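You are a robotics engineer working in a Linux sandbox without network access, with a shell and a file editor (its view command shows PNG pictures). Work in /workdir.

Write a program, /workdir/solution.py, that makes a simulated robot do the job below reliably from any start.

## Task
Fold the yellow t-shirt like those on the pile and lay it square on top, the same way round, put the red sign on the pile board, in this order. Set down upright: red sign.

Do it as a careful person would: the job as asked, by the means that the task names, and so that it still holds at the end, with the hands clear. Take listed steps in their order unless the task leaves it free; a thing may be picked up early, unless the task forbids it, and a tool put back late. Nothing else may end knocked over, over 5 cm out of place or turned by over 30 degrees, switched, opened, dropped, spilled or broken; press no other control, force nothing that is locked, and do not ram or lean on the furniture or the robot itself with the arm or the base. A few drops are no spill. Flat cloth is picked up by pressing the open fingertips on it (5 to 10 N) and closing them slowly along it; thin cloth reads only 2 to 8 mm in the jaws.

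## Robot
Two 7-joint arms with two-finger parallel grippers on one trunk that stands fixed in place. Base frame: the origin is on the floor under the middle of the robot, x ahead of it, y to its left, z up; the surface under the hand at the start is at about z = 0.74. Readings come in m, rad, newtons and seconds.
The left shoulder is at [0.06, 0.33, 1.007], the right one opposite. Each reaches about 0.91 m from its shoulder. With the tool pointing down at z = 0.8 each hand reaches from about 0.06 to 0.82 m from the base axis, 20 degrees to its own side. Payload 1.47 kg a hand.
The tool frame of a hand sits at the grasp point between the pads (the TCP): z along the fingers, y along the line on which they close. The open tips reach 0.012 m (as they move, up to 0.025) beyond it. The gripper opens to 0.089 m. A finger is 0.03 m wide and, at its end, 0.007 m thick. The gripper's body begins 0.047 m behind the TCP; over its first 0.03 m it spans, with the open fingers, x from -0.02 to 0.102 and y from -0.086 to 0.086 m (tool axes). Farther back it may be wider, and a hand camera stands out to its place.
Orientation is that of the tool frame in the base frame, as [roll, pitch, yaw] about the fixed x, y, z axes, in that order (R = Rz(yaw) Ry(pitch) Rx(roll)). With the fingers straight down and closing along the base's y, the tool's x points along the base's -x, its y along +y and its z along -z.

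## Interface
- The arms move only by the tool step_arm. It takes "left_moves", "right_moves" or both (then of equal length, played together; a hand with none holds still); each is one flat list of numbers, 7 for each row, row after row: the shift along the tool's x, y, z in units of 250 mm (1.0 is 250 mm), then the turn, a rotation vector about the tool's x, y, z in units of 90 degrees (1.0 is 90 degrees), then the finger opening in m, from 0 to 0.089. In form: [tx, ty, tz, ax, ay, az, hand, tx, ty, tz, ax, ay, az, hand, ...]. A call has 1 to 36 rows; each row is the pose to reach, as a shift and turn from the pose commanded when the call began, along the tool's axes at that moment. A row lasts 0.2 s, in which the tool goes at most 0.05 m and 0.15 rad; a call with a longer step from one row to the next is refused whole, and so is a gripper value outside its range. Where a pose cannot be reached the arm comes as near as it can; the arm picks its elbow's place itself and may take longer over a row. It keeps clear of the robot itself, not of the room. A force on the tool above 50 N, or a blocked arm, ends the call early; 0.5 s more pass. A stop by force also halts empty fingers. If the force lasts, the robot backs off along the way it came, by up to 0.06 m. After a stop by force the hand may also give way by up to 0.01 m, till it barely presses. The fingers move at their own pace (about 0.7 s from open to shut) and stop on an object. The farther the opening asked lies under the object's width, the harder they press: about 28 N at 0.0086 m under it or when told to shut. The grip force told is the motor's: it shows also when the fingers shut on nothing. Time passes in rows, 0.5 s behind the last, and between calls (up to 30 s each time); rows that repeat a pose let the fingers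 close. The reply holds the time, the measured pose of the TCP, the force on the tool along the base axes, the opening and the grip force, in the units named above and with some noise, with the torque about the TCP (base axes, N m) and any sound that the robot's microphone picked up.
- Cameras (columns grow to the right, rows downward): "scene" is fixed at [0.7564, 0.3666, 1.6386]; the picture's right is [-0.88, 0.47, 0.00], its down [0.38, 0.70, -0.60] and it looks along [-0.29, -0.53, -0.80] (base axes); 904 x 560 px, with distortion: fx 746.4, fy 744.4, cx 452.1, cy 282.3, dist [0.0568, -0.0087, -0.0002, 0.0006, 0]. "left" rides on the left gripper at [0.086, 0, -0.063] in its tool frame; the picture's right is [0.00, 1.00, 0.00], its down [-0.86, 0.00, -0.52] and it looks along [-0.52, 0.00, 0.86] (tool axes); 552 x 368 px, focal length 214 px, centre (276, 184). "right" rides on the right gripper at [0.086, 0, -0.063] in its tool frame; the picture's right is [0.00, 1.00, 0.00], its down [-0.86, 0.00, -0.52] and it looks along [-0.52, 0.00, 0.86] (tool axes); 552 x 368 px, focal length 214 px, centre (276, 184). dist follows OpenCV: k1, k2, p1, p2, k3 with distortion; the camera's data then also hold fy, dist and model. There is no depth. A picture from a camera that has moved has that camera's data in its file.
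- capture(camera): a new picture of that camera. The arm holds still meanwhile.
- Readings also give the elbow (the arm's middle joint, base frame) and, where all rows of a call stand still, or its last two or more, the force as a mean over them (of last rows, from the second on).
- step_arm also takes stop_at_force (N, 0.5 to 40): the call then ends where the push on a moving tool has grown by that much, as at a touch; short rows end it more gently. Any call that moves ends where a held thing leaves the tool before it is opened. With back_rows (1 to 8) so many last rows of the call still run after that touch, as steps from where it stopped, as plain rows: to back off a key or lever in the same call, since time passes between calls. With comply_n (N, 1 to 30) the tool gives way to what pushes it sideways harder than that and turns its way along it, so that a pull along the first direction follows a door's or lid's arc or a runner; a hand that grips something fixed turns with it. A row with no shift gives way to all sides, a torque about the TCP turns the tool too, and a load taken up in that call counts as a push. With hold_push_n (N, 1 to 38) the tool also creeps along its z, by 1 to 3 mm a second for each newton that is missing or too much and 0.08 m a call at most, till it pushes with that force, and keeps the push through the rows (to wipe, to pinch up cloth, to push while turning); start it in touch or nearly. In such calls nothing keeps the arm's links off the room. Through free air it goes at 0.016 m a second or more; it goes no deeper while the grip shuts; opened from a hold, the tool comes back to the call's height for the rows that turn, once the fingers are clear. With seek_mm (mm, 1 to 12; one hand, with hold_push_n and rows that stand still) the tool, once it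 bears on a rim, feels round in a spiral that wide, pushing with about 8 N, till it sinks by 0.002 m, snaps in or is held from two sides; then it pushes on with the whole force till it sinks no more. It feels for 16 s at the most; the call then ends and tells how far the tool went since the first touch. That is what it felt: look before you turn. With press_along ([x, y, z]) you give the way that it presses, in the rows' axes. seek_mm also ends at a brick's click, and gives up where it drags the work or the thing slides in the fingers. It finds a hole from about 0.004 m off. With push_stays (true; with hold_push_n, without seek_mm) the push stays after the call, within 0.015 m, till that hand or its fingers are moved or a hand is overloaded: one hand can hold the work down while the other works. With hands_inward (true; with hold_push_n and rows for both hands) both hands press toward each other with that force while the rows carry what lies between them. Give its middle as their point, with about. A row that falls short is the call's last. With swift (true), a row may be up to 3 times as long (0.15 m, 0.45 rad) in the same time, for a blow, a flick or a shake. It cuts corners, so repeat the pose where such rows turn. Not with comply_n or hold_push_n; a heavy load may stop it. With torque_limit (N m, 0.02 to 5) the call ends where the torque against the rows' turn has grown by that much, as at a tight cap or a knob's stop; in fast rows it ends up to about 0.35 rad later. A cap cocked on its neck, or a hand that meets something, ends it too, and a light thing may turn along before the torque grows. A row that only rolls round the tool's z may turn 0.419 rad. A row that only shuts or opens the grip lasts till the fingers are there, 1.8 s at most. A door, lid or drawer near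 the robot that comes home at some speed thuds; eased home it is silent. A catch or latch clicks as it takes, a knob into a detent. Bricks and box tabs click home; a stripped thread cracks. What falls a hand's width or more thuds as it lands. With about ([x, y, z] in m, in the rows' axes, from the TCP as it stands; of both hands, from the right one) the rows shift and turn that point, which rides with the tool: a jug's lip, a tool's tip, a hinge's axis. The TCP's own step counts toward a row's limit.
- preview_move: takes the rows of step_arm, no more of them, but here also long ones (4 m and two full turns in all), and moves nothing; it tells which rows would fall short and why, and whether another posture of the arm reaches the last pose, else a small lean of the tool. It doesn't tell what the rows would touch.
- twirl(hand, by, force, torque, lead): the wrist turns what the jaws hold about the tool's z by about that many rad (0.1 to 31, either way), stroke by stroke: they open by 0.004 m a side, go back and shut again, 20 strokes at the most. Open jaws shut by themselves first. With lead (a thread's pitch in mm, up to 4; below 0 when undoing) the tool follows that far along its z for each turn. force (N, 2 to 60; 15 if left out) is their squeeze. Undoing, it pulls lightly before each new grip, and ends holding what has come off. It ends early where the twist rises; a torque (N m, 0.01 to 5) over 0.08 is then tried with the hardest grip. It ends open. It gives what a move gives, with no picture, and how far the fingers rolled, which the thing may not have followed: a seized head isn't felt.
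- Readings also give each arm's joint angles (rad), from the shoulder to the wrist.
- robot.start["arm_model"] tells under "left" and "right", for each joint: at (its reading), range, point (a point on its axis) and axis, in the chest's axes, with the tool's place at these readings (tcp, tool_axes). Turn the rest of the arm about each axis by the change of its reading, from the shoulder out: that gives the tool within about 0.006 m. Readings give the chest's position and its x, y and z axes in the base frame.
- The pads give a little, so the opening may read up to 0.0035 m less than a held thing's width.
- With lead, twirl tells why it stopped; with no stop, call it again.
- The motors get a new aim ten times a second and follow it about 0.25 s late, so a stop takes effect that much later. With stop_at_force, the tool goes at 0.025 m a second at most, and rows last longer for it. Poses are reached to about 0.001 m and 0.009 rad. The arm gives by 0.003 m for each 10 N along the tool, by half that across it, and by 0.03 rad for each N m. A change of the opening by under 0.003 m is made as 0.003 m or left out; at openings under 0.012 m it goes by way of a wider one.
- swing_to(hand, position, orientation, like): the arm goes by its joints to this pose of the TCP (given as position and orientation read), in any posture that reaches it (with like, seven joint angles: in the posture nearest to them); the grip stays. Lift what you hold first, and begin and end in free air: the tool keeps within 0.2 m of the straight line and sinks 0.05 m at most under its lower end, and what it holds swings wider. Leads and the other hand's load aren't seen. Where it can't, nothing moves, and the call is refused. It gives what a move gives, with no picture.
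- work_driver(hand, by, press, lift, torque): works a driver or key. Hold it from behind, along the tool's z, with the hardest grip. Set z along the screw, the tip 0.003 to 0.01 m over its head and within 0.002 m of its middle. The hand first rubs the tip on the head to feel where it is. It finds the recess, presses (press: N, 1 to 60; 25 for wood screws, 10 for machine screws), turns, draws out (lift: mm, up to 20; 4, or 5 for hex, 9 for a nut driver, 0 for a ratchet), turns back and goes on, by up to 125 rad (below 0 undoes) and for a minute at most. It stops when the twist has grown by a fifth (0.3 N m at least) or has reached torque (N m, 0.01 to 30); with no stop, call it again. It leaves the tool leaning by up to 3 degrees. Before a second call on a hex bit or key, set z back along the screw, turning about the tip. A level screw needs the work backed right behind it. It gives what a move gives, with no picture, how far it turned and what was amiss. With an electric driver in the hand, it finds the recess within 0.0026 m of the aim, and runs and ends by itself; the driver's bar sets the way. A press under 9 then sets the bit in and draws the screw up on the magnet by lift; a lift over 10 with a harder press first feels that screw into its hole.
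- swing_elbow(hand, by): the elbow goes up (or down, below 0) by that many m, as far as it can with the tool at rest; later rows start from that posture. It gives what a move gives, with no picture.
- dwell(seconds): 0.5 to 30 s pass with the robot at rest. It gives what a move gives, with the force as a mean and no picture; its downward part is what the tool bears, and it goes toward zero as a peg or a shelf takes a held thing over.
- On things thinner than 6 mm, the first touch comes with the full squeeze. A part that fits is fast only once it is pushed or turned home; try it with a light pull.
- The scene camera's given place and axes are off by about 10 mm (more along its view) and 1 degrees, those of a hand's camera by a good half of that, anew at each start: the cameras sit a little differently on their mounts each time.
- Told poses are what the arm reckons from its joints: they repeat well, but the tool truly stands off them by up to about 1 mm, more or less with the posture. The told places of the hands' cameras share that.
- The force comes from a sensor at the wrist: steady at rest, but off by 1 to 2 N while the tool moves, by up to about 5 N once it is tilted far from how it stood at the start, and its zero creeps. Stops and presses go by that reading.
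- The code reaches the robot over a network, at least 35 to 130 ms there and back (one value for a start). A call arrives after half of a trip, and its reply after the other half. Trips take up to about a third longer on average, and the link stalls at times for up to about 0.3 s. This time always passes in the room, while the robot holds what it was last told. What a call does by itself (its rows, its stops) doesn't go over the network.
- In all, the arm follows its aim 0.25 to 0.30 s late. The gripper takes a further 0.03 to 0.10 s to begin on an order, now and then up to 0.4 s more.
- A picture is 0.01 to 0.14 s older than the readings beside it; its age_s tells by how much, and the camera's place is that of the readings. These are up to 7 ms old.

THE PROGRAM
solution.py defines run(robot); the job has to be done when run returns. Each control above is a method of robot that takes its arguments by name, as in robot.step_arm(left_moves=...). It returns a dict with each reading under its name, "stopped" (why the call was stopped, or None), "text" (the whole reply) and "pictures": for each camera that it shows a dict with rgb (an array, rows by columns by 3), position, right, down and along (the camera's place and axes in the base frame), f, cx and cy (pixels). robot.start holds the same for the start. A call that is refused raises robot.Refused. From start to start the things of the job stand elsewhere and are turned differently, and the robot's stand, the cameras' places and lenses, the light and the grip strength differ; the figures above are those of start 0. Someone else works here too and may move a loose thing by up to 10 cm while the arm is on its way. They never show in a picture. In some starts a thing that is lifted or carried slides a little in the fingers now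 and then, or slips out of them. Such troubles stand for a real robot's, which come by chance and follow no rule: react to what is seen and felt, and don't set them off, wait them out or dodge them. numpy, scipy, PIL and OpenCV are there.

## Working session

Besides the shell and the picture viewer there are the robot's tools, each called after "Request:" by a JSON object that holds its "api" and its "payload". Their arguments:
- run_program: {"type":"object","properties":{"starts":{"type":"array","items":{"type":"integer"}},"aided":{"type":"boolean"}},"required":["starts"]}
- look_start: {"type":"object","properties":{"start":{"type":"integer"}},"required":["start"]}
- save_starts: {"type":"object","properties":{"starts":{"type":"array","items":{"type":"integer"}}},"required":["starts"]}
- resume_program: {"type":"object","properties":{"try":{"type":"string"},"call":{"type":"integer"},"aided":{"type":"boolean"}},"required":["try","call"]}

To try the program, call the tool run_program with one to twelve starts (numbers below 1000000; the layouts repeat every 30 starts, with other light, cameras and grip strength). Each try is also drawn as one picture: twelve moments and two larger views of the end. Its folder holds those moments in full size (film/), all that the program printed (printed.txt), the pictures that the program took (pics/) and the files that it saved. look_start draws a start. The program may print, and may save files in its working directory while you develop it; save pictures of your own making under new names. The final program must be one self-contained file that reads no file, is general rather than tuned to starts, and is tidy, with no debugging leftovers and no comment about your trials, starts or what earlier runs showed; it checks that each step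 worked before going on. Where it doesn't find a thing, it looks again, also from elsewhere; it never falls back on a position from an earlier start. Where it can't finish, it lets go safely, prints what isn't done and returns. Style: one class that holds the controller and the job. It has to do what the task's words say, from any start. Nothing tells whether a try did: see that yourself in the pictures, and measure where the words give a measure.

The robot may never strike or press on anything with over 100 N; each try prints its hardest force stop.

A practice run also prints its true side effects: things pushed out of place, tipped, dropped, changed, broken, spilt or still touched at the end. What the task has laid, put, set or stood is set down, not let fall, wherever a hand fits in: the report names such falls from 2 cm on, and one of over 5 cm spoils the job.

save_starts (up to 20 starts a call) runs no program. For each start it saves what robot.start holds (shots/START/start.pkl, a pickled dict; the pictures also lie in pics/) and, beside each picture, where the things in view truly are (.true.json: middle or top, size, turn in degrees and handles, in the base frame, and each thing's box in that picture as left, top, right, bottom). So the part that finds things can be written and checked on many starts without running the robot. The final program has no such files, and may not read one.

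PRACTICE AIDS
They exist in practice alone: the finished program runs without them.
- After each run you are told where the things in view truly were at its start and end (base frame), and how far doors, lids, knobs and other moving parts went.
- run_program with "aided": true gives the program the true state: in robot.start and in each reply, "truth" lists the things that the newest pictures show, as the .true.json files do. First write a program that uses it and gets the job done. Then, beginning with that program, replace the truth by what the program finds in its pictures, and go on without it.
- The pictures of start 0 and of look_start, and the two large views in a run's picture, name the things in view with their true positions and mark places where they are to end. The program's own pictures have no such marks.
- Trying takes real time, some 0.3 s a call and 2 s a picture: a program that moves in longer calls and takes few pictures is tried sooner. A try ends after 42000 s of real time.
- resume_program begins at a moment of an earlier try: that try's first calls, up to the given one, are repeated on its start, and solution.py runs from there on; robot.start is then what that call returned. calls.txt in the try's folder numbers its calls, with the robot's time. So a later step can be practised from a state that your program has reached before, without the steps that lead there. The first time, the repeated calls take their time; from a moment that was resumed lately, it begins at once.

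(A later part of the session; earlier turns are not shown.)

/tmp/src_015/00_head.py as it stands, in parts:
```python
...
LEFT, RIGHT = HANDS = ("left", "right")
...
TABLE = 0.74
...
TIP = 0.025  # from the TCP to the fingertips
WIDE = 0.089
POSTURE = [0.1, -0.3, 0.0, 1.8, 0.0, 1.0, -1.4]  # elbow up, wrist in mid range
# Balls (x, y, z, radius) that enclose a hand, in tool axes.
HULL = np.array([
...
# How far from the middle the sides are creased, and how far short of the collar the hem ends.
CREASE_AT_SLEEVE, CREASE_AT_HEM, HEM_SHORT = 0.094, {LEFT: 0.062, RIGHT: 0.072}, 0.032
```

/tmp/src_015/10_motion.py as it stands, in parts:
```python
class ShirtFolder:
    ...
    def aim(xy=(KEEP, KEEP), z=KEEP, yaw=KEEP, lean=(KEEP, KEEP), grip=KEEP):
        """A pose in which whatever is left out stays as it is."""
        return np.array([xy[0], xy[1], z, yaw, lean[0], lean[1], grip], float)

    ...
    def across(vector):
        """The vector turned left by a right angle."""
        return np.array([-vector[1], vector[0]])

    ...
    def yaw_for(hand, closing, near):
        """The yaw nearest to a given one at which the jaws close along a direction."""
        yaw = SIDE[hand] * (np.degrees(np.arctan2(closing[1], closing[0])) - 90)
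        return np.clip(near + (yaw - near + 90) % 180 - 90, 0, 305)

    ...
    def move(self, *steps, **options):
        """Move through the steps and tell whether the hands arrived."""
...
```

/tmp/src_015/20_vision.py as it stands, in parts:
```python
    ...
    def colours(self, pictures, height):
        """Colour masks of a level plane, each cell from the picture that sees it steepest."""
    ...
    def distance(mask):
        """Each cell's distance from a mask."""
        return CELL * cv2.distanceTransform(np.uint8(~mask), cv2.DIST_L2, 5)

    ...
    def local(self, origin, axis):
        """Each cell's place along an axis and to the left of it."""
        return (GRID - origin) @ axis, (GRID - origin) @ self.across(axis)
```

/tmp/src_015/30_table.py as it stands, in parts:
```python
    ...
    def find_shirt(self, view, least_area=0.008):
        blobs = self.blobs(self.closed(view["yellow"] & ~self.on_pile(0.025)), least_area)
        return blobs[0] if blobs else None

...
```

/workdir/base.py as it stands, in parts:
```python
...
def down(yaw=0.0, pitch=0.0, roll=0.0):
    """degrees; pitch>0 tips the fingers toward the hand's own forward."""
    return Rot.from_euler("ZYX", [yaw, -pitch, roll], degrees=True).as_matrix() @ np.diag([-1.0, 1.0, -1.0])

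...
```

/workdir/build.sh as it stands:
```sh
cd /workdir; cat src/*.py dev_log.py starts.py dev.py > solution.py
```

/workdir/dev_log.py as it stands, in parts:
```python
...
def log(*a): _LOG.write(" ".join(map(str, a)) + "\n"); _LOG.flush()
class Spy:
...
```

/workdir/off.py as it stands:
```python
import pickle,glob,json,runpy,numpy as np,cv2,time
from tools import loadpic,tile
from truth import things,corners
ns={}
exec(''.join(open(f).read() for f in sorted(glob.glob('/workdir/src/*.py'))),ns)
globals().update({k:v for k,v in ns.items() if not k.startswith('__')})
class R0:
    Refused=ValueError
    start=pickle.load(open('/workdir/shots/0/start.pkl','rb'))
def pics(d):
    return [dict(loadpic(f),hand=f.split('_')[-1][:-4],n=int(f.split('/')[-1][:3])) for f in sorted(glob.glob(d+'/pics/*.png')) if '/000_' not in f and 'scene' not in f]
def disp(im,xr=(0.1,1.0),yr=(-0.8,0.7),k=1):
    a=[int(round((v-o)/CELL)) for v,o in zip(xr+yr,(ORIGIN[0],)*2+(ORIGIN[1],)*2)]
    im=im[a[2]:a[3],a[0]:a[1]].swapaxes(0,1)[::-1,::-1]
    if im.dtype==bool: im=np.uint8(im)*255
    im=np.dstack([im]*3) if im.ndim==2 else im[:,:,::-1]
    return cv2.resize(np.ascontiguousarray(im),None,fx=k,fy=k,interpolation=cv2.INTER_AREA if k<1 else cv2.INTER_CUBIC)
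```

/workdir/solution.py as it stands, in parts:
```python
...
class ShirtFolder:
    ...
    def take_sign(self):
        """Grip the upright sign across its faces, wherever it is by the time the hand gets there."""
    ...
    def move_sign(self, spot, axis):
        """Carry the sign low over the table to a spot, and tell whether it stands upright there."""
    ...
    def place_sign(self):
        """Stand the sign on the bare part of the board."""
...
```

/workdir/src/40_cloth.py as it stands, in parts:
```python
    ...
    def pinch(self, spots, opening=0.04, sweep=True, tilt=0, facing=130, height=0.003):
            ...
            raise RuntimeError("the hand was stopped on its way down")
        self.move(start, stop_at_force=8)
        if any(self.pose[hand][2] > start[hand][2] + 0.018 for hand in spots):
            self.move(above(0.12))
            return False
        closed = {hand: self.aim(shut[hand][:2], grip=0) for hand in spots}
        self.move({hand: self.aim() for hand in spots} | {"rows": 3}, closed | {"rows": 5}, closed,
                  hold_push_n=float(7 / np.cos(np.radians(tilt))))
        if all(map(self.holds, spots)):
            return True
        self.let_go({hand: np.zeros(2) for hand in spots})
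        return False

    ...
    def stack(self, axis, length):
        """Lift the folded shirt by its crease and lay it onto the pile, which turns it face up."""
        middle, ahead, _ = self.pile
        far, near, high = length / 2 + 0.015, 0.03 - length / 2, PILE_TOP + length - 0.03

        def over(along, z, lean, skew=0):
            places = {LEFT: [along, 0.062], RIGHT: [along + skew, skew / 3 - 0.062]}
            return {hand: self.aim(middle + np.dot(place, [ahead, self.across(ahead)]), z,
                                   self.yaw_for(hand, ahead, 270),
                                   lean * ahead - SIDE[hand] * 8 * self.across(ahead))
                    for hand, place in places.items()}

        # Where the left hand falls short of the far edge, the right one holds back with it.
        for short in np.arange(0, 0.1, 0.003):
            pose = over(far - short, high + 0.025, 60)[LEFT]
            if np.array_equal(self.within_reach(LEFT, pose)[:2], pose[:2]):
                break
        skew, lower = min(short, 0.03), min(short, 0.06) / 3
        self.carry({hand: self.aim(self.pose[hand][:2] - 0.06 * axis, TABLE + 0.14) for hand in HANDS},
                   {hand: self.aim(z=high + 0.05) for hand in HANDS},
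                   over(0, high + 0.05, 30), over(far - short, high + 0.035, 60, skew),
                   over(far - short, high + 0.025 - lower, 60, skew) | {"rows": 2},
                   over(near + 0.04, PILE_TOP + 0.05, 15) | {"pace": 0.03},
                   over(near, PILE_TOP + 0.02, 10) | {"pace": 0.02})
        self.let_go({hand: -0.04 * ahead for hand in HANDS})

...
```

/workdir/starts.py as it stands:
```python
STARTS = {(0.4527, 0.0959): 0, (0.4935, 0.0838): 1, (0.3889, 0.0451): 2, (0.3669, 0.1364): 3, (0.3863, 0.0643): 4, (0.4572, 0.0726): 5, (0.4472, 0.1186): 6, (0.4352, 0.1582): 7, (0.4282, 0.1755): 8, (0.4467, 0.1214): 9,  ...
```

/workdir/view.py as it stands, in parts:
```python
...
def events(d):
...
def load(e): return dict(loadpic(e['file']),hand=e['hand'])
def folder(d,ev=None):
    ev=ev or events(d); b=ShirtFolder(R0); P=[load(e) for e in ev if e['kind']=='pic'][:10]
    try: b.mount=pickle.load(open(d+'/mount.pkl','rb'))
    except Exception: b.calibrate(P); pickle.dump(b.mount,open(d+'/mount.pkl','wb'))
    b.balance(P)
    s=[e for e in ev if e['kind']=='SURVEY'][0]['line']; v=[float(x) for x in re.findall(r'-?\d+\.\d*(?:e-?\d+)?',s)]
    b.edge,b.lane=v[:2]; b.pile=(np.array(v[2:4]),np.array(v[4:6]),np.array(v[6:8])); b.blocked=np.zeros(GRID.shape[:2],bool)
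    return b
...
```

```bash
cd /workdir && python - <<'E'
def sub(f,a,b):
    s=open(f).read(); assert s.count(a)==1,(f,a,s.count(a)); open(f,'w').write(s.replace(a,b))
H,M,C,J='src/00_head.py','src/10_motion.py','src/40_cloth.py','src/50_job.py'
sub(C,'''        if all(map(self.holds, spots)):
            return True
''','''        if min(self.reading[hand + "_width"] for hand in spots) > FIRM_PINCH:
            return True
''')
sub(H,'''WIDE = 0.089
''','''WIDE = 0.089
FIRM_PINCH = 0.0014  # less cloth than this in the jaws doesn't bear a pull
''')
sub(H,'RIGHT: 0.072}, 0.032','RIGHT: 0.072}, 0.04')
sub(C,'length / 2 + 0.015, 0.03 - length / 2,','length / 2 + 0.018, 0.034 - length / 2,')
E
cp dev.py dev_full.py; cat > dev_sign.py <<'E'
import traceback
def print(*a): log("NOTE", *a)
class Dev(ShirtFolder):
    def survey(self):
        super().survey(); log("SURVEY", self.edge, self.lane, self.pile)
    def see_sign(self):
        r = super().see_sign(); t = [t for t in self.robot.truth or [] if t["name"] == "red sign"]
        log("SIGN", r and [np.round(x, 3).tolist() for x in r], [(x["centre"], x["yaw"], x["tilt"], x["foot_top_z"]) for x in t]); return r
    def sign_top(self, *a):
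        r = super().sign_top(*a); log("TOP", np.round(r, 2)); return r
    def push(self, xy, way, base):
        way = np.array(way, float); yaw = self.yaw_for(RIGHT, way, 100)
        self.move({RIGHT: self.aim(xy - 0.026 * way, TABLE + 0.12, yaw, (0, 0), 0)}, {RIGHT: self.aim(z=base + 0.031)})
        self.move({RIGHT: self.aim(xy + 0.016 * way), "pace": 0.015}, {RIGHT: self.aim(z=TABLE + 0.15)}, {RIGHT: self.aim(grip=WIDE), "rows": 3})
def job(b, n):
    b.survey(); middle, axis, _ = b.pile; spot = np.array([b.edge + 0.07, b.lane - 0.5])
    if n in (0, 1):
        b.move_sign(spot, np.array([0, 1])); b.push(spot, [-1 if n == 0 else 1, 0], TABLE)
    elif n == 5:
        b.move_sign(spot, np.array([1, 0])); b.push(spot, [0, 1], TABLE)
    elif n in (2, 3, 4):
        b.take_sign(); xy = middle + (-0.211 + {2: -0.004, 3: -0.009, 4: 0.0}[n]) * axis
        b.move({RIGHT: b.aim(z=TABLE + 0.042)}, {RIGHT: b.aim(xy, yaw=b.yaw_for(RIGHT, axis, 100)), "pace": 0.015}, {RIGHT: b.aim(grip=0.06), "rows": 4}, {RIGHT: b.aim(z=TABLE + 0.15, grip=WIDE)})
    else:
        xy = middle - 0.18 * axis; b.move_sign(xy, b.across(axis)); b.push(xy, -axis if n == 6 else axis, TABLE + 0.009)
    log("UPSET"); b.see_sign()
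    b.place_sign(); log("PLACED")
def run(robot):
    b = Dev(Spy(robot))
    try: job(b, STARTS.get(tuple(robot.start["left_position"][:2])))
    except Exception: log(traceback.format_exc())
E
cat src/*.py dev_log.py starts.py dev_sign.py > solution.py; python -m py_compile solution.py && echo ok
```

```text
ok
```

Request:
{"api": "run_program", "payload": {"starts": [0,1,2,3,4,5,6,7], "aided": true}}

```text
start 0: the program ran to its end; ended at 66 s after 45 calls; force stops 0; side effects: none; picture: runs/016_start0/film.png
truly, at the start (base frame, m): yellow t-shirt middle [0.561, 0.078, 0.774], its own corners (two of the hem, then the upper outer ends) [[0.62, 0.084, 0.742], [0.579, 0.079, 0.741], [0.524, 0.176, 0.741], [0.607, 0.002, 0.741]], the middle of its top edge [0.468, 0.085, 0.741], 20% lying open; red sign middle [0.397, -0.24, 0.758], turned -90.0 degrees; pile board top [0.637, -0.315, 0.749], turned -98.0 degrees; shirt basket middle [0.585, 0.359, 0.765], turned -71.0 degrees; pile board middle [0.637, -0.315, 0.744], turned -98.0 degrees; folded yellow t-shirt middle [0.684, -0.316, 0.78], turned -97.0 degrees; folded yellow t-shirt middle [0.677, -0.322, 0.759], turned -99.0 degrees
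truly, at the end (base frame, m): yellow t-shirt middle [0.561, 0.078, 0.774], its own corners (two of the hem, then the upper outer ends) [[0.62, 0.084, 0.742], [0.579, 0.079, 0.741], [0.524, 0.176, 0.741], [0.607, 0.002, 0.741]], the middle of its top edge [0.468, 0.085, 0.741], 20% lying open; red sign middle [0.51, -0.294, 0.767], turned -96.0 degrees; pile board top [0.637, -0.315, 0.749], turned -98.0 degrees; pile board middle [0.637, -0.315, 0.744], turned -98.0 degrees; folded yellow t-shirt middle [0.684, -0.316, 0.78], turned -97.0 degrees; folded yellow t-shirt middle [0.677, -0.322, 0.759], turned -99.0 degrees; shirt basket middle [0.585, 0.359, 0.765], turned -71.0 degrees

start 1: the program ran to its end; ended at 75 s after 46 calls; force stops 0; side effects: none; picture: runs/016_start1/film.png
truly, at the start (base frame, m): yellow t-shirt middle [0.519, 0.082, 0.774], its own corners (two of the hem, then the upper outer ends) [[0.46, 0.076, 0.742], [0.501, 0.081, 0.741], [0.556, -0.016, 0.741], [0.473, 0.158, 0.741]], the middle of its top edge [0.612, 0.075, 0.741], 21% lying open; red sign middle [0.347, -0.24, 0.758], turned -90.0 degrees; pile board top [0.612, -0.311, 0.749], turned -78.0 degrees; folded yellow t-shirt middle [0.656, -0.296, 0.78], turned -77.0 degrees; pile board middle [0.612, -0.311, 0.744], turned -78.0 degrees; folded yellow t-shirt middle [0.652, -0.303, 0.759], turned -79.0 degrees
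truly, at the end (base frame, m): yellow t-shirt middle [0.519, 0.082, 0.774], its own corners (two of the hem, then the upper outer ends) [[0.46, 0.076, 0.742], [0.501, 0.081, 0.741], [0.556, -0.016, 0.741], [0.473, 0.158, 0.741]], the middle of its top edge [0.612, 0.075, 0.741], 21% lying open; red sign middle [0.486, -0.333, 0.767], turned -76.0 degrees; pile board top [0.612, -0.311, 0.749], turned -78.0 degrees; pile board middle [0.612, -0.311, 0.744], turned -78.0 degrees; folded yellow t-shirt middle [0.656, -0.296, 0.78], turned -77.0 degrees; folded yellow t-shirt middle [0.652, -0.303, 0.759], turned -79.0 degrees; shirt basket middle [0.632, 0.443, 0.765], turned -82.0 degrees

start 2: the program ran to its end; ended at 69 s after 45 calls; force stops 0; side effects: none; picture: runs/016_start2/film.png
truly, at the start (base frame, m): yellow t-shirt middle [0.519, 0.082, 0.774], its own corners (two of the hem, then the upper outer ends) [[0.46, 0.076, 0.742], [0.501, 0.081, 0.741], [0.556, -0.016, 0.741], [0.473, 0.158, 0.741]], the middle of its top edge [0.612, 0.075, 0.741], 21% lying open; red sign middle [0.347, -0.24, 0.758], turned -90.0 degrees; pile board top [0.591, -0.323, 0.749], turned -73.0 degrees; folded yellow t-shirt middle [0.633, -0.305, 0.78], turned -72.0 degrees; pile board middle [0.591, -0.323, 0.744], turned -73.0 degrees; folded yellow t-shirt middle [0.63, -0.312, 0.759], turned -75.0 degrees
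truly, at the end (base frame, m): yellow t-shirt middle [0.519, 0.082, 0.774], its own corners (two of the hem, then the upper outer ends) [[0.46, 0.076, 0.742], [0.501, 0.081, 0.741], [0.556, -0.016, 0.741], [0.473, 0.158, 0.741]], the middle of its top edge [0.612, 0.075, 0.741], 21% lying open; red sign middle [0.465, -0.348, 0.767], turned -73.0 degrees; pile board top [0.591, -0.323, 0.749], turned -73.0 degrees; pile board middle [0.591, -0.323, 0.744], turned -73.0 degrees; folded yellow t-shirt middle [0.633, -0.305, 0.78], turned -72.0 degrees; folded yellow t-shirt middle [0.63, -0.312, 0.759], turned -75.0 degrees; shirt basket middle [0.611, 0.479, 0.765], turned -89.0 degrees

start 3: the program ran to its end; ended at 124 s after 69 calls; force stops 0; side effects: none; picture: runs/016_start3/film.png
truly, at the start (base frame, m): yellow t-shirt middle [0.561, 0.128, 0.774], its own corners (two of the hem, then the upper outer ends) [[0.62, 0.134, 0.742], [0.579, 0.129, 0.741], [0.524, 0.226, 0.741], [0.607, 0.052, 0.741]], the middle of its top edge [0.468, 0.135, 0.741], 20% lying open; red sign middle [0.397, -0.172, 0.758], turned -89.0 degrees; pile board top [0.646, -0.256, 0.749], turned -90.0 degrees; pile board middle [0.646, -0.256, 0.744], turned -90.0 degrees; folded yellow t-shirt middle [0.692, -0.25, 0.78], turned -88.0 degrees; folded yellow t-shirt middle [0.687, -0.256, 0.759], turned -91.0 degrees
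truly, at the end (base frame, m): yellow t-shirt middle [0.561, 0.128, 0.774], its own corners (two of the hem, then the upper outer ends) [[0.62, 0.134, 0.742], [0.579, 0.129, 0.741], [0.524, 0.226, 0.741], [0.607, 0.052, 0.741]], the middle of its top edge [0.468, 0.135, 0.741], 20% lying open; red sign middle [0.517, -0.247, 0.767], turned 90.0 degrees; pile board top [0.646, -0.256, 0.749], turned -90.0 degrees; pile board middle [0.646, -0.256, 0.744], turned -90.0 degrees; folded yellow t-shirt middle [0.692, -0.25, 0.78], turned -88.0 degrees; folded yellow t-shirt middle [0.687, -0.256, 0.759], turned -91.0 degrees; shirt basket middle [0.589, 0.491, 0.765], turned -58.0 degrees

start 4: the program ran to its end; ended at 118 s after 67 calls; force stops 0; side effects: none; picture: runs/016_start4/film.png
truly, at the start (base frame, m): yellow t-shirt middle [0.511, 0.078, 0.774], its own corners (two of the hem, then the upper outer ends) [[0.57, 0.084, 0.742], [0.529, 0.079, 0.741], [0.474, 0.176, 0.741], [0.557, 0.002, 0.741]], the middle of its top edge [0.418, 0.085, 0.741], 20% lying open; red sign middle [0.345, -0.258, 0.758], turned -111.0 degrees; pile board top [0.595, -0.318, 0.749], turned -100.0 degrees; folded yellow t-shirt middle [0.641, -0.321, 0.78], turned -99.0 degrees; pile board middle [0.595, -0.318, 0.744], turned -100.0 degrees; folded yellow t-shirt middle [0.635, -0.327, 0.759], turned -102.0 degrees; label printer plug middle [0.902, -0.22, 0.995], turned 90.0 degrees
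truly, at the end (base frame, m): yellow t-shirt middle [0.511, 0.078, 0.774], its own corners (two of the hem, then the upper outer ends) [[0.57, 0.084, 0.742], [0.529, 0.079, 0.741], [0.474, 0.176, 0.741], [0.557, 0.002, 0.741]], the middle of its top edge [0.418, 0.085, 0.741], 20% lying open; red sign middle [0.471, -0.291, 0.767], turned 81.0 degrees; pile board top [0.595, -0.318, 0.749], turned -100.0 degrees; pile board middle [0.595, -0.318, 0.744], turned -100.0 degrees; folded yellow t-shirt middle [0.641, -0.321, 0.78], turned -99.0 degrees; folded yellow t-shirt middle [0.635, -0.327, 0.759], turned -102.0 degrees; shirt basket middle [0.658, 0.424, 0.765], turned -83.0 degrees

start 5: the program ran to its end; ended at 81 s after 48 calls; force stops 0; side effects: none; picture: runs/016_start5/film.png
truly, at the start (base frame, m): yellow t-shirt middle [0.511, 0.078, 0.774], its own corners (two of the hem, then the upper outer ends) [[0.57, 0.084, 0.742], [0.529, 0.079, 0.741], [0.474, 0.176, 0.741], [0.557, 0.002, 0.741]], the middle of its top edge [0.418, 0.085, 0.741], 20% lying open; red sign middle [0.347, -0.24, 0.758], turned -90.0 degrees; pile board top [0.554, -0.324, 0.749], turned -90.0 degrees; folded yellow t-shirt middle [0.6, -0.319, 0.78], turned -89.0 degrees; pile board middle [0.554, -0.324, 0.744], turned -90.0 degrees; folded yellow t-shirt middle [0.595, -0.325, 0.759], turned -91.0 degrees
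truly, at the end (base frame, m): yellow t-shirt middle [0.511, 0.078, 0.774], its own corners (two of the hem, then the upper outer ends) [[0.57, 0.084, 0.742], [0.529, 0.079, 0.741], [0.474, 0.176, 0.741], [0.557, 0.002, 0.741]], the middle of its top edge [0.418, 0.085, 0.741], 20% lying open; red sign middle [0.425, -0.327, 0.767], turned -88.0 degrees; pile board top [0.554, -0.324, 0.749], turned -90.0 degrees; pile board middle [0.554, -0.324, 0.744], turned -90.0 degrees; folded yellow t-shirt middle [0.6, -0.319, 0.78], turned -89.0 degrees; folded yellow t-shirt middle [0.595, -0.325, 0.759], turned -91.0 degrees; shirt basket middle [0.648, 0.396, 0.765], turned -96.0 degrees

start 6: the program ran to its end; ended at 124 s after 72 calls; force stops 0; side effects: none; picture: runs/016_start6/film.png
truly, at the start (base frame, m): yellow t-shirt middle [0.511, 0.078, 0.774], its own corners (two of the hem, then the upper outer ends) [[0.57, 0.084, 0.742], [0.529, 0.079, 0.741], [0.474, 0.176, 0.741], [0.557, 0.002, 0.741]], the middle of its top edge [0.418, 0.085, 0.741], 20% lying open; red sign middle [0.346, -0.245, 0.758], turned -94.0 degrees; pile board top [0.611, -0.306, 0.749], turned -104.0 degrees; folded yellow t-shirt middle [0.657, -0.313, 0.78], turned -103.0 degrees; pile board middle [0.611, -0.306, 0.744], turned -104.0 degrees; shirt basket middle [0.537, 0.432, 0.765], turned -101.0 degrees
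truly, at the end (base frame, m): yellow t-shirt middle [0.511, 0.078, 0.774], its own corners (two of the hem, then the upper outer ends) [[0.57, 0.084, 0.742], [0.529, 0.079, 0.741], [0.474, 0.176, 0.741], [0.557, 0.002, 0.741]], the middle of its top edge [0.418, 0.085, 0.741], 20% lying open; red sign middle [0.488, -0.268, 0.767], turned -104.0 degrees; pile board top [0.611, -0.306, 0.749], turned -104.0 degrees; pile board middle [0.611, -0.306, 0.744], turned -104.0 degrees; folded yellow t-shirt middle [0.657, -0.313, 0.78], turned -103.0 degrees; folded yellow t-shirt middle [0.65, -0.317, 0.759], turned -105.0 degrees; shirt basket middle [0.537, 0.432, 0.765], turned -101.0 degrees

start 7: the program ran to its end; ended at 108 s after 62 calls; force stops 1, the hardest at 50 N; side effects: none; picture: runs/016_start7/film.png
truly, at the start (base frame, m): yellow t-shirt middle [0.569, 0.182, 0.774], its own corners (two of the hem, then the upper outer ends) [[0.51, 0.176, 0.742], [0.551, 0.181, 0.741], [0.606, 0.084, 0.741], [0.523, 0.258, 0.741]], the middle of its top edge [0.662, 0.175, 0.741], 21% lying open; red sign middle [0.397, -0.14, 0.758], turned -90.0 degrees; pile board top [0.644, -0.226, 0.749], turned -75.0 degrees; pile board middle [0.644, -0.226, 0.744], turned -75.0 degrees; folded yellow t-shirt middle [0.688, -0.209, 0.78], turned -73.0 degrees; folded yellow t-shirt middle [0.684, -0.216, 0.759], turned -76.0 degrees
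truly, at the end (base frame, m): yellow t-shirt middle [0.569, 0.182, 0.774], its own corners (two of the hem, then the upper outer ends) [[0.51, 0.176, 0.742], [0.551, 0.181, 0.741], [0.606, 0.084, 0.741], [0.523, 0.258, 0.741]], the middle of its top edge [0.662, 0.175, 0.741], 21% lying open; red sign middle [0.492, -0.212, 0.767], turned 106.0 degrees; pile board top [0.644, -0.226, 0.749], turned -75.0 degrees; pile board middle [0.644, -0.226, 0.744], turned -75.0 degrees; folded yellow t-shirt middle [0.688, -0.209, 0.78], turned -73.0 degrees; folded yellow t-shirt middle [0.684, -0.216, 0.759], turned -76.0 degrees; shirt basket middle [0.691, 0.513, 0.765], turned -93.0 degrees
```

```bash
cd /workdir; for n in 0 1 2 3 4 5 6 7; do echo "== $n"; grep -E "^(SIGN|TOP|UPSET|PLACED|NOTE|Runtime|Traceback)|TEXT" runs/016_start$n/log.txt | grep -v "changed by as much" | sed -n '/UPSET/,$p' | cut -c1-200; done; grep -B6 -A3 -i "50 N\|too high\|above" runs/016_start7/log.txt | cut -c1-220 | head -30
```

```text
== 0
UPSET
SIGN None [([0.404, -0.248, 0.758], -92.0, 0, [0.74, 0.776])]
SIGN [[0.403, -0.245], [0.05, 0.999], [0.059, 0.029]] [([0.404, -0.248, 0.758], -92.0, 0, [0.74, 0.776])]
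SIGN [[0.405, -0.248], [0.043, 0.999], [0.073, 0.027]] [([0.404, -0.248, 0.758], -92.0, 0, [0.74, 0.776])]
SIGN [[0.511, -0.297], [0.124, 0.992], [0.07, 0.028]] [([0.51, -0.294, 0.767], -96.0, 0, [0.749, 0.785])]
PLACED
== 1
UPSET
SIGN [[0.394, -0.442], [-0.0, 1.0], [0.064, 0.024]] [([0.393, -0.441, 0.758], -90.0, 0, [0.74, 0.776])]
SIGN [[0.393, -0.44], [0.0, 1.0], [0.064, 0.026]] [([0.393, -0.441, 0.758], -90.0, 0, [0.74, 0.776])]
SIGN [[0.393, -0.444], [0.0, 1.0], [0.072, 0.026]] [([0.393, -0.441, 0.758], -90.0, 0, [0.74, 0.776])]
SIGN [[0.488, -0.339], [-0.243, 0.97], [0.069, 0.028]] [([0.486, -0.333, 0.767], -76.0, 0, [0.749, 0.785])]
PLACED
== 2
UPSET
SIGN [[0.418, -0.38], [-0.316, 0.949], [0.069, 0.037]] [([0.418, -0.375, 0.762], -73.0, 25, [0.74, 0.784])]
SIGN [[0.416, -0.379], [-0.252, 0.968], [0.062, 0.036]] [([0.418, -0.375, 0.762], -73.0, 25, [0.74, 0.784])]
SIGN [[0.371, -0.383], [-0.555, 0.832], [0.068, 0.044]] [([0.363, -0.379, 0.758], -47.0, 1, [0.74, 0.776])]
SIGN [[0.35, -0.385], [-0.728, 0.685], [0.067, 0.03]] [([0.35, -0.38, 0.758], -42.0, 0, [0.74, 0.776])]
SIGN [[0.352, -0.383], [-0.753, 0.659], [0.071, 0.028]] [([0.35, -0.38, 0.758], -42.0, 0, [0.74, 0.776])]
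SIGN [[0.467, -0.353], [-0.316, 0.949], [0.068, 0.028]] [([0.465, -0.348, 0.767], -73.0, 0, [0.749, 0.785])]
PLACED
== 3
UPSET
SIGN [[0.464, -0.254], [-0.0, 1.0], [0.068, 0.036]] [([0.465, -0.248, 0.762], -91.0, 24, [0.74, 0.783])]
SIGN [[0.463, -0.249], [0.0, 1.0], [0.058, 0.034]] [([0.465, -0.248, 0.762], -91.0, 24, [0.74, 0.783])]
SIGN [[0.463, -0.256], [0.0, 1.0], [0.076, 0.034]] [([0.465, -0.248, 0.762], -91.0, 24, [0.74, 0.783])]
SIGN [[0.463, -0.256], [0.0, 1.0], [0.076, 0.034]] [([0.465, -0.248, 0.762], -91.0, 24, [0.74, 0.783])]
TOP [-1.  0.]
SIGN [[0.398, -0.37], [-1.0, 0.0], [0.056, 0.036]] [([0.398, -0.369, 0.753], -180.0, 90, [0.74, 0.766])]
SIGN [[0.4, -0.372], [1.0, 0.0], [0.064, 0.036]] [([0.398, -0.369, 0.753], -180.0, 90, [0.74, 0.766])]
TOP [ 0. -1.]
SIGN [[0.397, -0.383], [-1.0, 0.0], [0.058, 0.03]] [([0.399, -0.381, 0.758], 0.0, 0, [0.74, 0.776])]
SIGN [[0.396, -0.383], [1.0, 0.0], [0.072, 0.026]] [([0.399, -0.381, 0.758], 0.0, 0, [0.74, 0.776])]
SIGN [[0.517, -0.254], [0.0, 1.0], [0.068, 0.026]] [([0.517, -0.247, 0.767], 90.0, 0, [0.749, 0.785])]
PLACED
== 4
UPSET
SIGN [[0.415, -0.289], [0.21, 0.978], [0.069, 0.038]] [([0.419, -0.287, 0.762], -101.0, 28, [0.74, 0.784])]
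SIGN [[0.415, -0.286], [0.196, 0.981], [0.059, 0.034]] [([0.419, -0.287, 0.762], -101.0, 28, [0.74, 0.784])]
SIGN [[0.414, -0.291], [0.217, 0.976], [0.079, 0.037]] [([0.419, -0.287, 0.762], -101.0, 28, [0.74, 0.784])]
TOP [-0.98  0.22]
SIGN [[0.348, -0.368], [1.0, -0.0], [0.056, 0.036]] [([0.348, -0.369, 0.753], -180.0, 90, [0.74, 0.766])]
SIGN [[0.349, -0.369], [1.0, -0.0], [0.062, 0.034]] [([0.348, -0.369, 0.753], -180.0, 90, [0.74, 0.766])]
TOP [-0. -1.]
SIGN [[0.346, -0.378], [-1.0, 0.0], [0.056, 0.028]] [([0.348, -0.378, 0.758], 0.0, 0, [0.74, 0.776])]
SIGN [[0.344, -0.377], [-1.0, 0.0], [0.072, 0.026]] [([0.348, -0.378, 0.758], 0.0, 0, [0.74, 0.776])]
SIGN [[0.469, -0.295], [0.124, 0.992], [0.067, 0.027]] [([0.471, -0.291, 0.767], 81.0, 0, [0.749, 0.785])]
PLACED
== 5
UPSET
SIGN [[0.357, -0.455], [-1.0, 0.0], [0.066, 0.026]] [([0.358, -0.455, 0.758], -180.0, 0, [0.74, 0.776])]
SIGN [[0.358, -0.456], [-1.0, 0.0], [0.056, 0.036]] [([0.358, -0.455, 0.758], -180.0, 0, [0.74, 0.776])]
SIGN [[0.356, -0.456], [-1.0, 0.0], [0.072, 0.028]] [([0.358, -0.455, 0.758], -180.0, 0, [0.74, 0.776])]
SIGN [[0.426, -0.332], [0.0, 1.0], [0.068, 0.028]] [([0.425, -0.327, 0.767], -88.0, 0, [0.749, 0.785])]
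PLACED
== 6
UPSET
SIGN [[0.434, -0.249], [0.316, 0.949], [0.065, 0.04]] [([0.435, -0.25, 0.758], -110.0, 107, [0.74, 0.775])]
SIGN [[0.434, -0.248], [0.316, 0.949], [0.059, 0.039]] [([0.435, -0.25, 0.758], -110.0, 107, [0.74, 0.775])]
SIGN [[0.433, -0.249], [0.336, 0.942], [0.071, 0.038]] [([0.435, -0.25, 0.758], -110.0, 107, [0.74, 0.775])]
TOP [-0.94  0.34]
SIGN [[0.349, -0.338], [1.0, -0.0], [0.054, 0.036]] [([0.348, -0.34, 0.753], 180.0, 90, [0.74, 0.766])]
SIGN [[0.352, -0.339], [-1.0, 0.0], [0.064, 0.034]] [([0.348, -0.34, 0.753], 180.0, 90, [0.74, 0.766])]
TOP [0. 1.]
SIGN [[0.348, -0.358], [1.0, 0.0], [0.056, 0.028]] [([0.349, -0.36, 0.758], -180.0, 0, [0.74, 0.776])]
SIGN [[0.347, -0.359], [1.0, 0.0], [0.074, 0.026]] [([0.349, -0.36, 0.758], -180.0, 0, [0.74, 0.776])]
SIGN [[0.488, -0.271], [0.243, 0.97], [0.069, 0.028]] [([0.488, -0.268, 0.767], -104.0, 0, [0.749, 0.785])]
PLACED
== 7
UPSET
SIGN [[0.529, -0.266], [-0.423, 0.906], [0.092, 0.034]] [([0.517, -0.256, 0.769], -74.0, 10, [0.749, 0.789])]
      TEXT stops so far: 1, the hardest at 50 N
      TEXT stops so far: 1, the hardest at 50 N
      TEXT stops so far: 1, the hardest at 50 N
SIGN [[0.544, -0.247], [-0.287, 0.958], [0.058, 0.041]] [([0.543, -0.249, 0.762], -74.0, 90, [0.749, 0.775])]
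      TEXT stops so far: 1, the hardest at 50 N
SIGN [[0.544, -0.252], [-0.287, 0.958], [0.071, 0.039]] [([0.543, -0.249, 0.762], -74.0, 90, [0.749, 0.775])]
TOP [0.96 0.29]
      TEXT stops so far: 1, the hardest at 50 N
      TEXT stops so far: 1, the hardest at 50 N
      TEXT stops so far: 1, the hardest at 50 N
      TEXT stops so far: 1, the hardest at 50 N
      TEXT stops so far: 1, the hardest at 50 N
      TEXT stops so far: 1, the hardest at 50 N
      TEXT stops so far: 1, the hardest at 50 N
      TEXT stops so far: 1, the hardest at 50 N
      TEXT stops so far: 1, the hardest at 50 N
      TEXT stops so far: 1, the hardest at 50 N
SIGN [[0.397, -0.37], [1.0, 0.0], [0.058, 0.028]] [([0.398, -0.368, 0.758], 0.0, 0, [0.74, 0.776])]
      TEXT stops so far: 1, the hardest at 50 N
SIGN [[0.395, -0.368], [1.0, 0.0], [0.074, 0.028]] [([0.398, -0.368, 0.758], 0.0, 0, [0.74, 0.776])]
      TEXT stops so far: 1, the hardest at 50 N
      TEXT stops so far: 1, the hardest at 50 N
      TEXT stops so far: 1, the hardest at 50 N
      TEXT stops so far: 1, the hardest at 50 N
      TEXT stops so far: 1, the hardest at 50 N
SIGN [[0.494, -0.217], [-0.275, 0.962], [0.07, 0.028]] [([0.492, -0.212, 0.767], 106.0, 0, [0.749, 0.785])]
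PLACED
      TEXT stopped in row 1 (right hand): the force on the tool changed by as much as was asked; the commanded pose now lies on the row's line, as far along as the tool got
#31 t=53.6 real=2 n=8 | r [0.513, -0.257, 0.914] w=0.0887 g=0.0 f=[-0.5, -0.4, -0.3] q=[-0.7, 0.0, 0.9, 2.2, -0.0, 0.9, -1.7]
#32 pic right ([[0.51, 0.176, 0.742], [0.551, 0.181, 0.741], [0.606, 0.084, 0.741], [0.523, 0.258, 0.741]], [0.662, 0.175, 0.741], 0.21, 0.861)
SIGN [[0.515, -0.262], [-0.275, 0.962], [0.07, 0.028]] [([0.513, -0.257, 0.767], -74.0, 0, [0.749, 0.785])]
#33 t=55.0 real=1 n=3 | r [0.488, -0.264, 0.805] w=0.0 g=22.1 f=[0.0, 0.5, 0.3] q=[-0.7, 0.2, 0.8, 2.4, -0.3, 0.6, -1.5]
#34 t=56.1 real=1 n=9 | r [0.5, -0.261, 0.805] w=0.0 g=0.1 f=[-0.8, 0.1, 2.0] q=[-0.6, 0.3, 0.8, 2.3, -0.3, 0.7, -1.5]
      TEXT stops so far: 1, the hardest at 50 N
      TEXT stopped in row 3 (right hand): the force on the tool passed its limit at 50 N (the readings are from after the stop); the commanded pose is now the measured one
UPSET
#35 pic right ([[0.51, 0.176, 0.742], [0.551, 0.181, 0.741], [0.606, 0.084, 0.741], [0.523, 0.258, 0.741]], [0.662, 0.175, 0.741], 0.21, 0.861)
SIGN [[0.529, -0.266], [-0.423, 0.906], [0.092, 0.034]] [([0.517, -0.256, 0.769], -74.0, 10, [0.749, 0.789])]
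#36 t=58.0 real=2 n=6 | r [0.646, -0.268, 1.012] w=0.0887 g=0.0 f=[-0.4, -0.1, 0.4] q=[-0.7, 0.5, 0.8, 1.5, 0.1, 1.3, -1.5]
      TEXT stops so far: 1, the hardest at 50 N
#37 pic right ([[0.51, 0.176, 0.742], [0.551, 0.181, 0.741], [0.606, 0.084, 0.741], [0.523, 0.258, 0.741]], [0.662, 0.175, 0.741], 0.21, 0.861)
#38 t=59.0 real=1 n=1 | l [0.498, 0.528, 1.055] w=0.0887 g=0.1 f=[0.0, 0.1, -0.3] q=[-0.5, 0.0, 0.1, 1.8, 0.0, 1.4, -2.0] | r [0.646, -0.268, 1.012] w=0.0887 g=0.1 f=[-0.1, -0.1, 0.3] q=[-0.7, 0.5, 0.8, 1.5, 0.1, 1.3, -1
      TEXT stops so far: 1, the hardest at 50 N
#39 t=60.7 real=1 n=5 | r [0.458, -0.367, 1.025] w=0.0887 g=0.1 f=[0.0, -0.6, 0.4] q=[-1.1, -0.3, 0.7, 2.1, 0.5, 1.4, -2.1]
      TEXT stops so far: 1, the hardest at 50 N
#40 pic right ([[0.51, 0.176, 0.742], [0.551, 0.181, 0.741], [0.606, 0.084, 0.741], [0.523, 0.258, 0.741]], [0.662, 0.175, 0.741], 0.21, 0.861)
SIGN [[0.544, -0.247], [-0.287, 0.958], [0.058, 0.041]] [([0.543, -0.249, 0.762], -74.0, 90, [0.749, 0.775])]
#41 t=62.9 real=1 n=7 | r [0.544, -0.246, 0.834] w=0.0699 g=0.0 f=[0.1, -0.1, 0.3] q=[-0.7, 0.4, 0.9, 2.1, -0.4, 0.8, -1.4]
      TEXT stops so far: 1, the hardest at 50 N
#42 pic right ([[0.51, 0.176, 0.742], [0.551, 0.181, 0.741], [0.606, 0.084, 0.741], [0.523, 0.258, 0.741]], [0.662, 0.175, 0.741], 0.21, 0.861)
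SIGN [[0.544, -0.252], [-0.287, 0.958], [0.071, 0.039]] [([0.543, -0.249, 0.762], -74.0, 90, [0.749, 0.775])]
#43 pic right ([[0.51, 0.176, 0.742], [0.551, 0.181, 0.741], [0.606, 0.084, 0.741], [0.523, 0.258, 0.741]], [0.662, 0.175, 0.741], 0.21, 0.861)
TOP [0.96 0.29]
#44 t=66.5 real=2 n=14 | r [0.544, -0.251, 0.816] w=0.0876 g=0.2 f=[-0.2, 0.1, 0.4] q=[-0.5, 0.4, 0.7, 2.1, -0.3, 0.7, 0.1]
      TEXT stops so far: 1, the hardest at 50 N
#45 t=68.7 real=2 n=1 | r [0.543, -0.252, 0.778] w=0.0876 g=0.0 f=[-0.1, -0.1, 0.0] q=[-0.4, 0.4, 0.6, 2.1, -0.4, 0.7, 0.1]
      TEXT stops so far: 1, the hardest at 50 N
```

```bash
cd /workdir && sh build.sh && cat > b.py <<'E'
from view import *
for run in sys.argv[1:]:
  for d in sorted(glob.glob(f'runs/{run}_start*')):
    try: ev=events(d); b=folder(d,ev)
    except Exception: continue
    tag=False
    for i,e in enumerate(ev):
        if e['kind']=='FIT': v=[float(x) for x in re.findall(r'-?\d+\.\d*',e['line'])]
        if e['kind']=='HALF': tag=True
        if e['kind']=='LOOK' and tag:
            tag=False; strip=b.find_shirt(b.colours([load(p) for p in [x for x in ev[:i] if x['kind']=='pic'][-2:]],TABLE+0.004))
        if e.get('line','').startswith('NOTE package'):
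            m=b.find_shirt(b.colours([load(x) for x in [x for x in ev[:i] if x['kind']=='pic'][-2:]],TABLE+0.012))
            c,ax=np.array(v[:2]),np.array([np.cos(v[2]),np.sin(v[2])]); down,out=b.local(c,ax); D=b.distance(strip)
            k=np.where(m,D,0).argmax(); res=' '.join(x['line'][5:] for x in ev[i:i+12] if x.get('line','').startswith('NOTE offset'))
            print(d[5:],'beyond %2d at down %3d out %4d'%(1e3*D.flat[k],1e3*down.flat[k],1e3*out.flat[k]),' L %2d R %2d'%tuple(1e3*D[m&(s*out>0.05)&(down>0.04)].max() for s in (1,-1)),res)
E
python b.py 015 014 013
```

```text
015_start2010 beyond 17 at down   2 out  -13  L  4 R  4 offset 0.009
015_start2011 beyond 27 at down  -3 out   20  L 10 R  4 offset 0.010
015_start2012 beyond 32 at down  -1 out  -21  L  2 R  4 offset 0.011
015_start2013 beyond 16 at down  15 out    9  L  4 R 10 offset 0.014
015_start2017 beyond 16 at down  12 out   24  L  7 R  2 offset 0.008
015_start2018 beyond 27 at down   1 out   63  L 10 R 10 offset 0.016
015_start2020 beyond 16 at down   9 out  -11  L 13 R  4 offset 0.015
015_start2021 beyond 19 at down   6 out   43  L  6 R  4 offset 0.016
015_start2022 beyond 14 at down  79 out   95  L 14 R  6 offset 0.013
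015_start2024 beyond 16 at down   8 out    1  L  6 R  8 offset 0.007
015_start2027 beyond 15 at down   3 out  -23  L  4 R  7 offset 0.013
015_start2039 beyond 29 at down   2 out   -3  L  6 R  6 offset 0.009
014_start1020 beyond 20 at down  13 out    1  L 12 R  6 
014_start1020 beyond 10 at down  15 out    1  L  5 R  2 
014_start1026 beyond 10 at down  12 out  -16  L  2 R  4 offset 0.020
014_start1026 beyond 27 at down  -7 out   -2  L  2 R  5 offset 0.010
014_start1028 beyond  8 at down 220 out   81  L  8 R  4 offset 0.013
014_start1032 beyond 14 at down  10 out  -17  L 12 R  4 
014_start1032 beyond 10 at down 194 out  -93  L 10 R 10 
014_start1032 beyond 12 at down  52 out  -84  L  2 R 12 
014_start1032 beyond 26 at down 171 out -109  L 10 R 26 offset 0.023
014_start1038 beyond 28 at down   5 out   -3  L 14 R  9 offset 0.006
014_start1039 beyond  8 at down  13 out  -63  L  4 R  5 offset 0.012
014_start1040 beyond 25 at down   0 out   66  L  8 R  4 offset 0.013
014_start1042 beyond 11 at down  14 out  -12  L  9 R  2 offset 0.014
014_start1044 beyond  9 at down 151 out   83  L  9 R  4 offset 0.013
014_start1045 beyond 17 at down   7 out   59  L  4 R  8 offset 0.013
014_start1047 beyond 15 at down 120 out  -87  L  2 R 15 offset 0.022
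014_start1047 beyond 38 at down -10 out   -9  L  4 R  6 offset 0.007
013_start15 beyond 25 at down  -4 out   34  L  6 R  4 offset 0.014
013_start16 beyond  6 at down 167 out   86  L  6 R  2 offset 0.016
013_start18 beyond  5 at down 199 out -101  L  4 R  5 offset 0.023
013_start21 beyond 16 at down  10 out   26  L  4 R  4 offset 0.013
013_start23 beyond 14 at down 170 out   86  L 14 R  4 offset 0.016
013_start26 beyond 13 at down  50 out   82  L 13 R  2 offset 0.013
013_start27 beyond 17 at down   6 out  -33  L  4 R  8 offset 0.008
013_start28 beyond 26 at down   2 out    5  L  2 R  4 offset 0.010
013_start9 beyond 30 at down -13 out   11  L  6 R  4 offset 0.015
```

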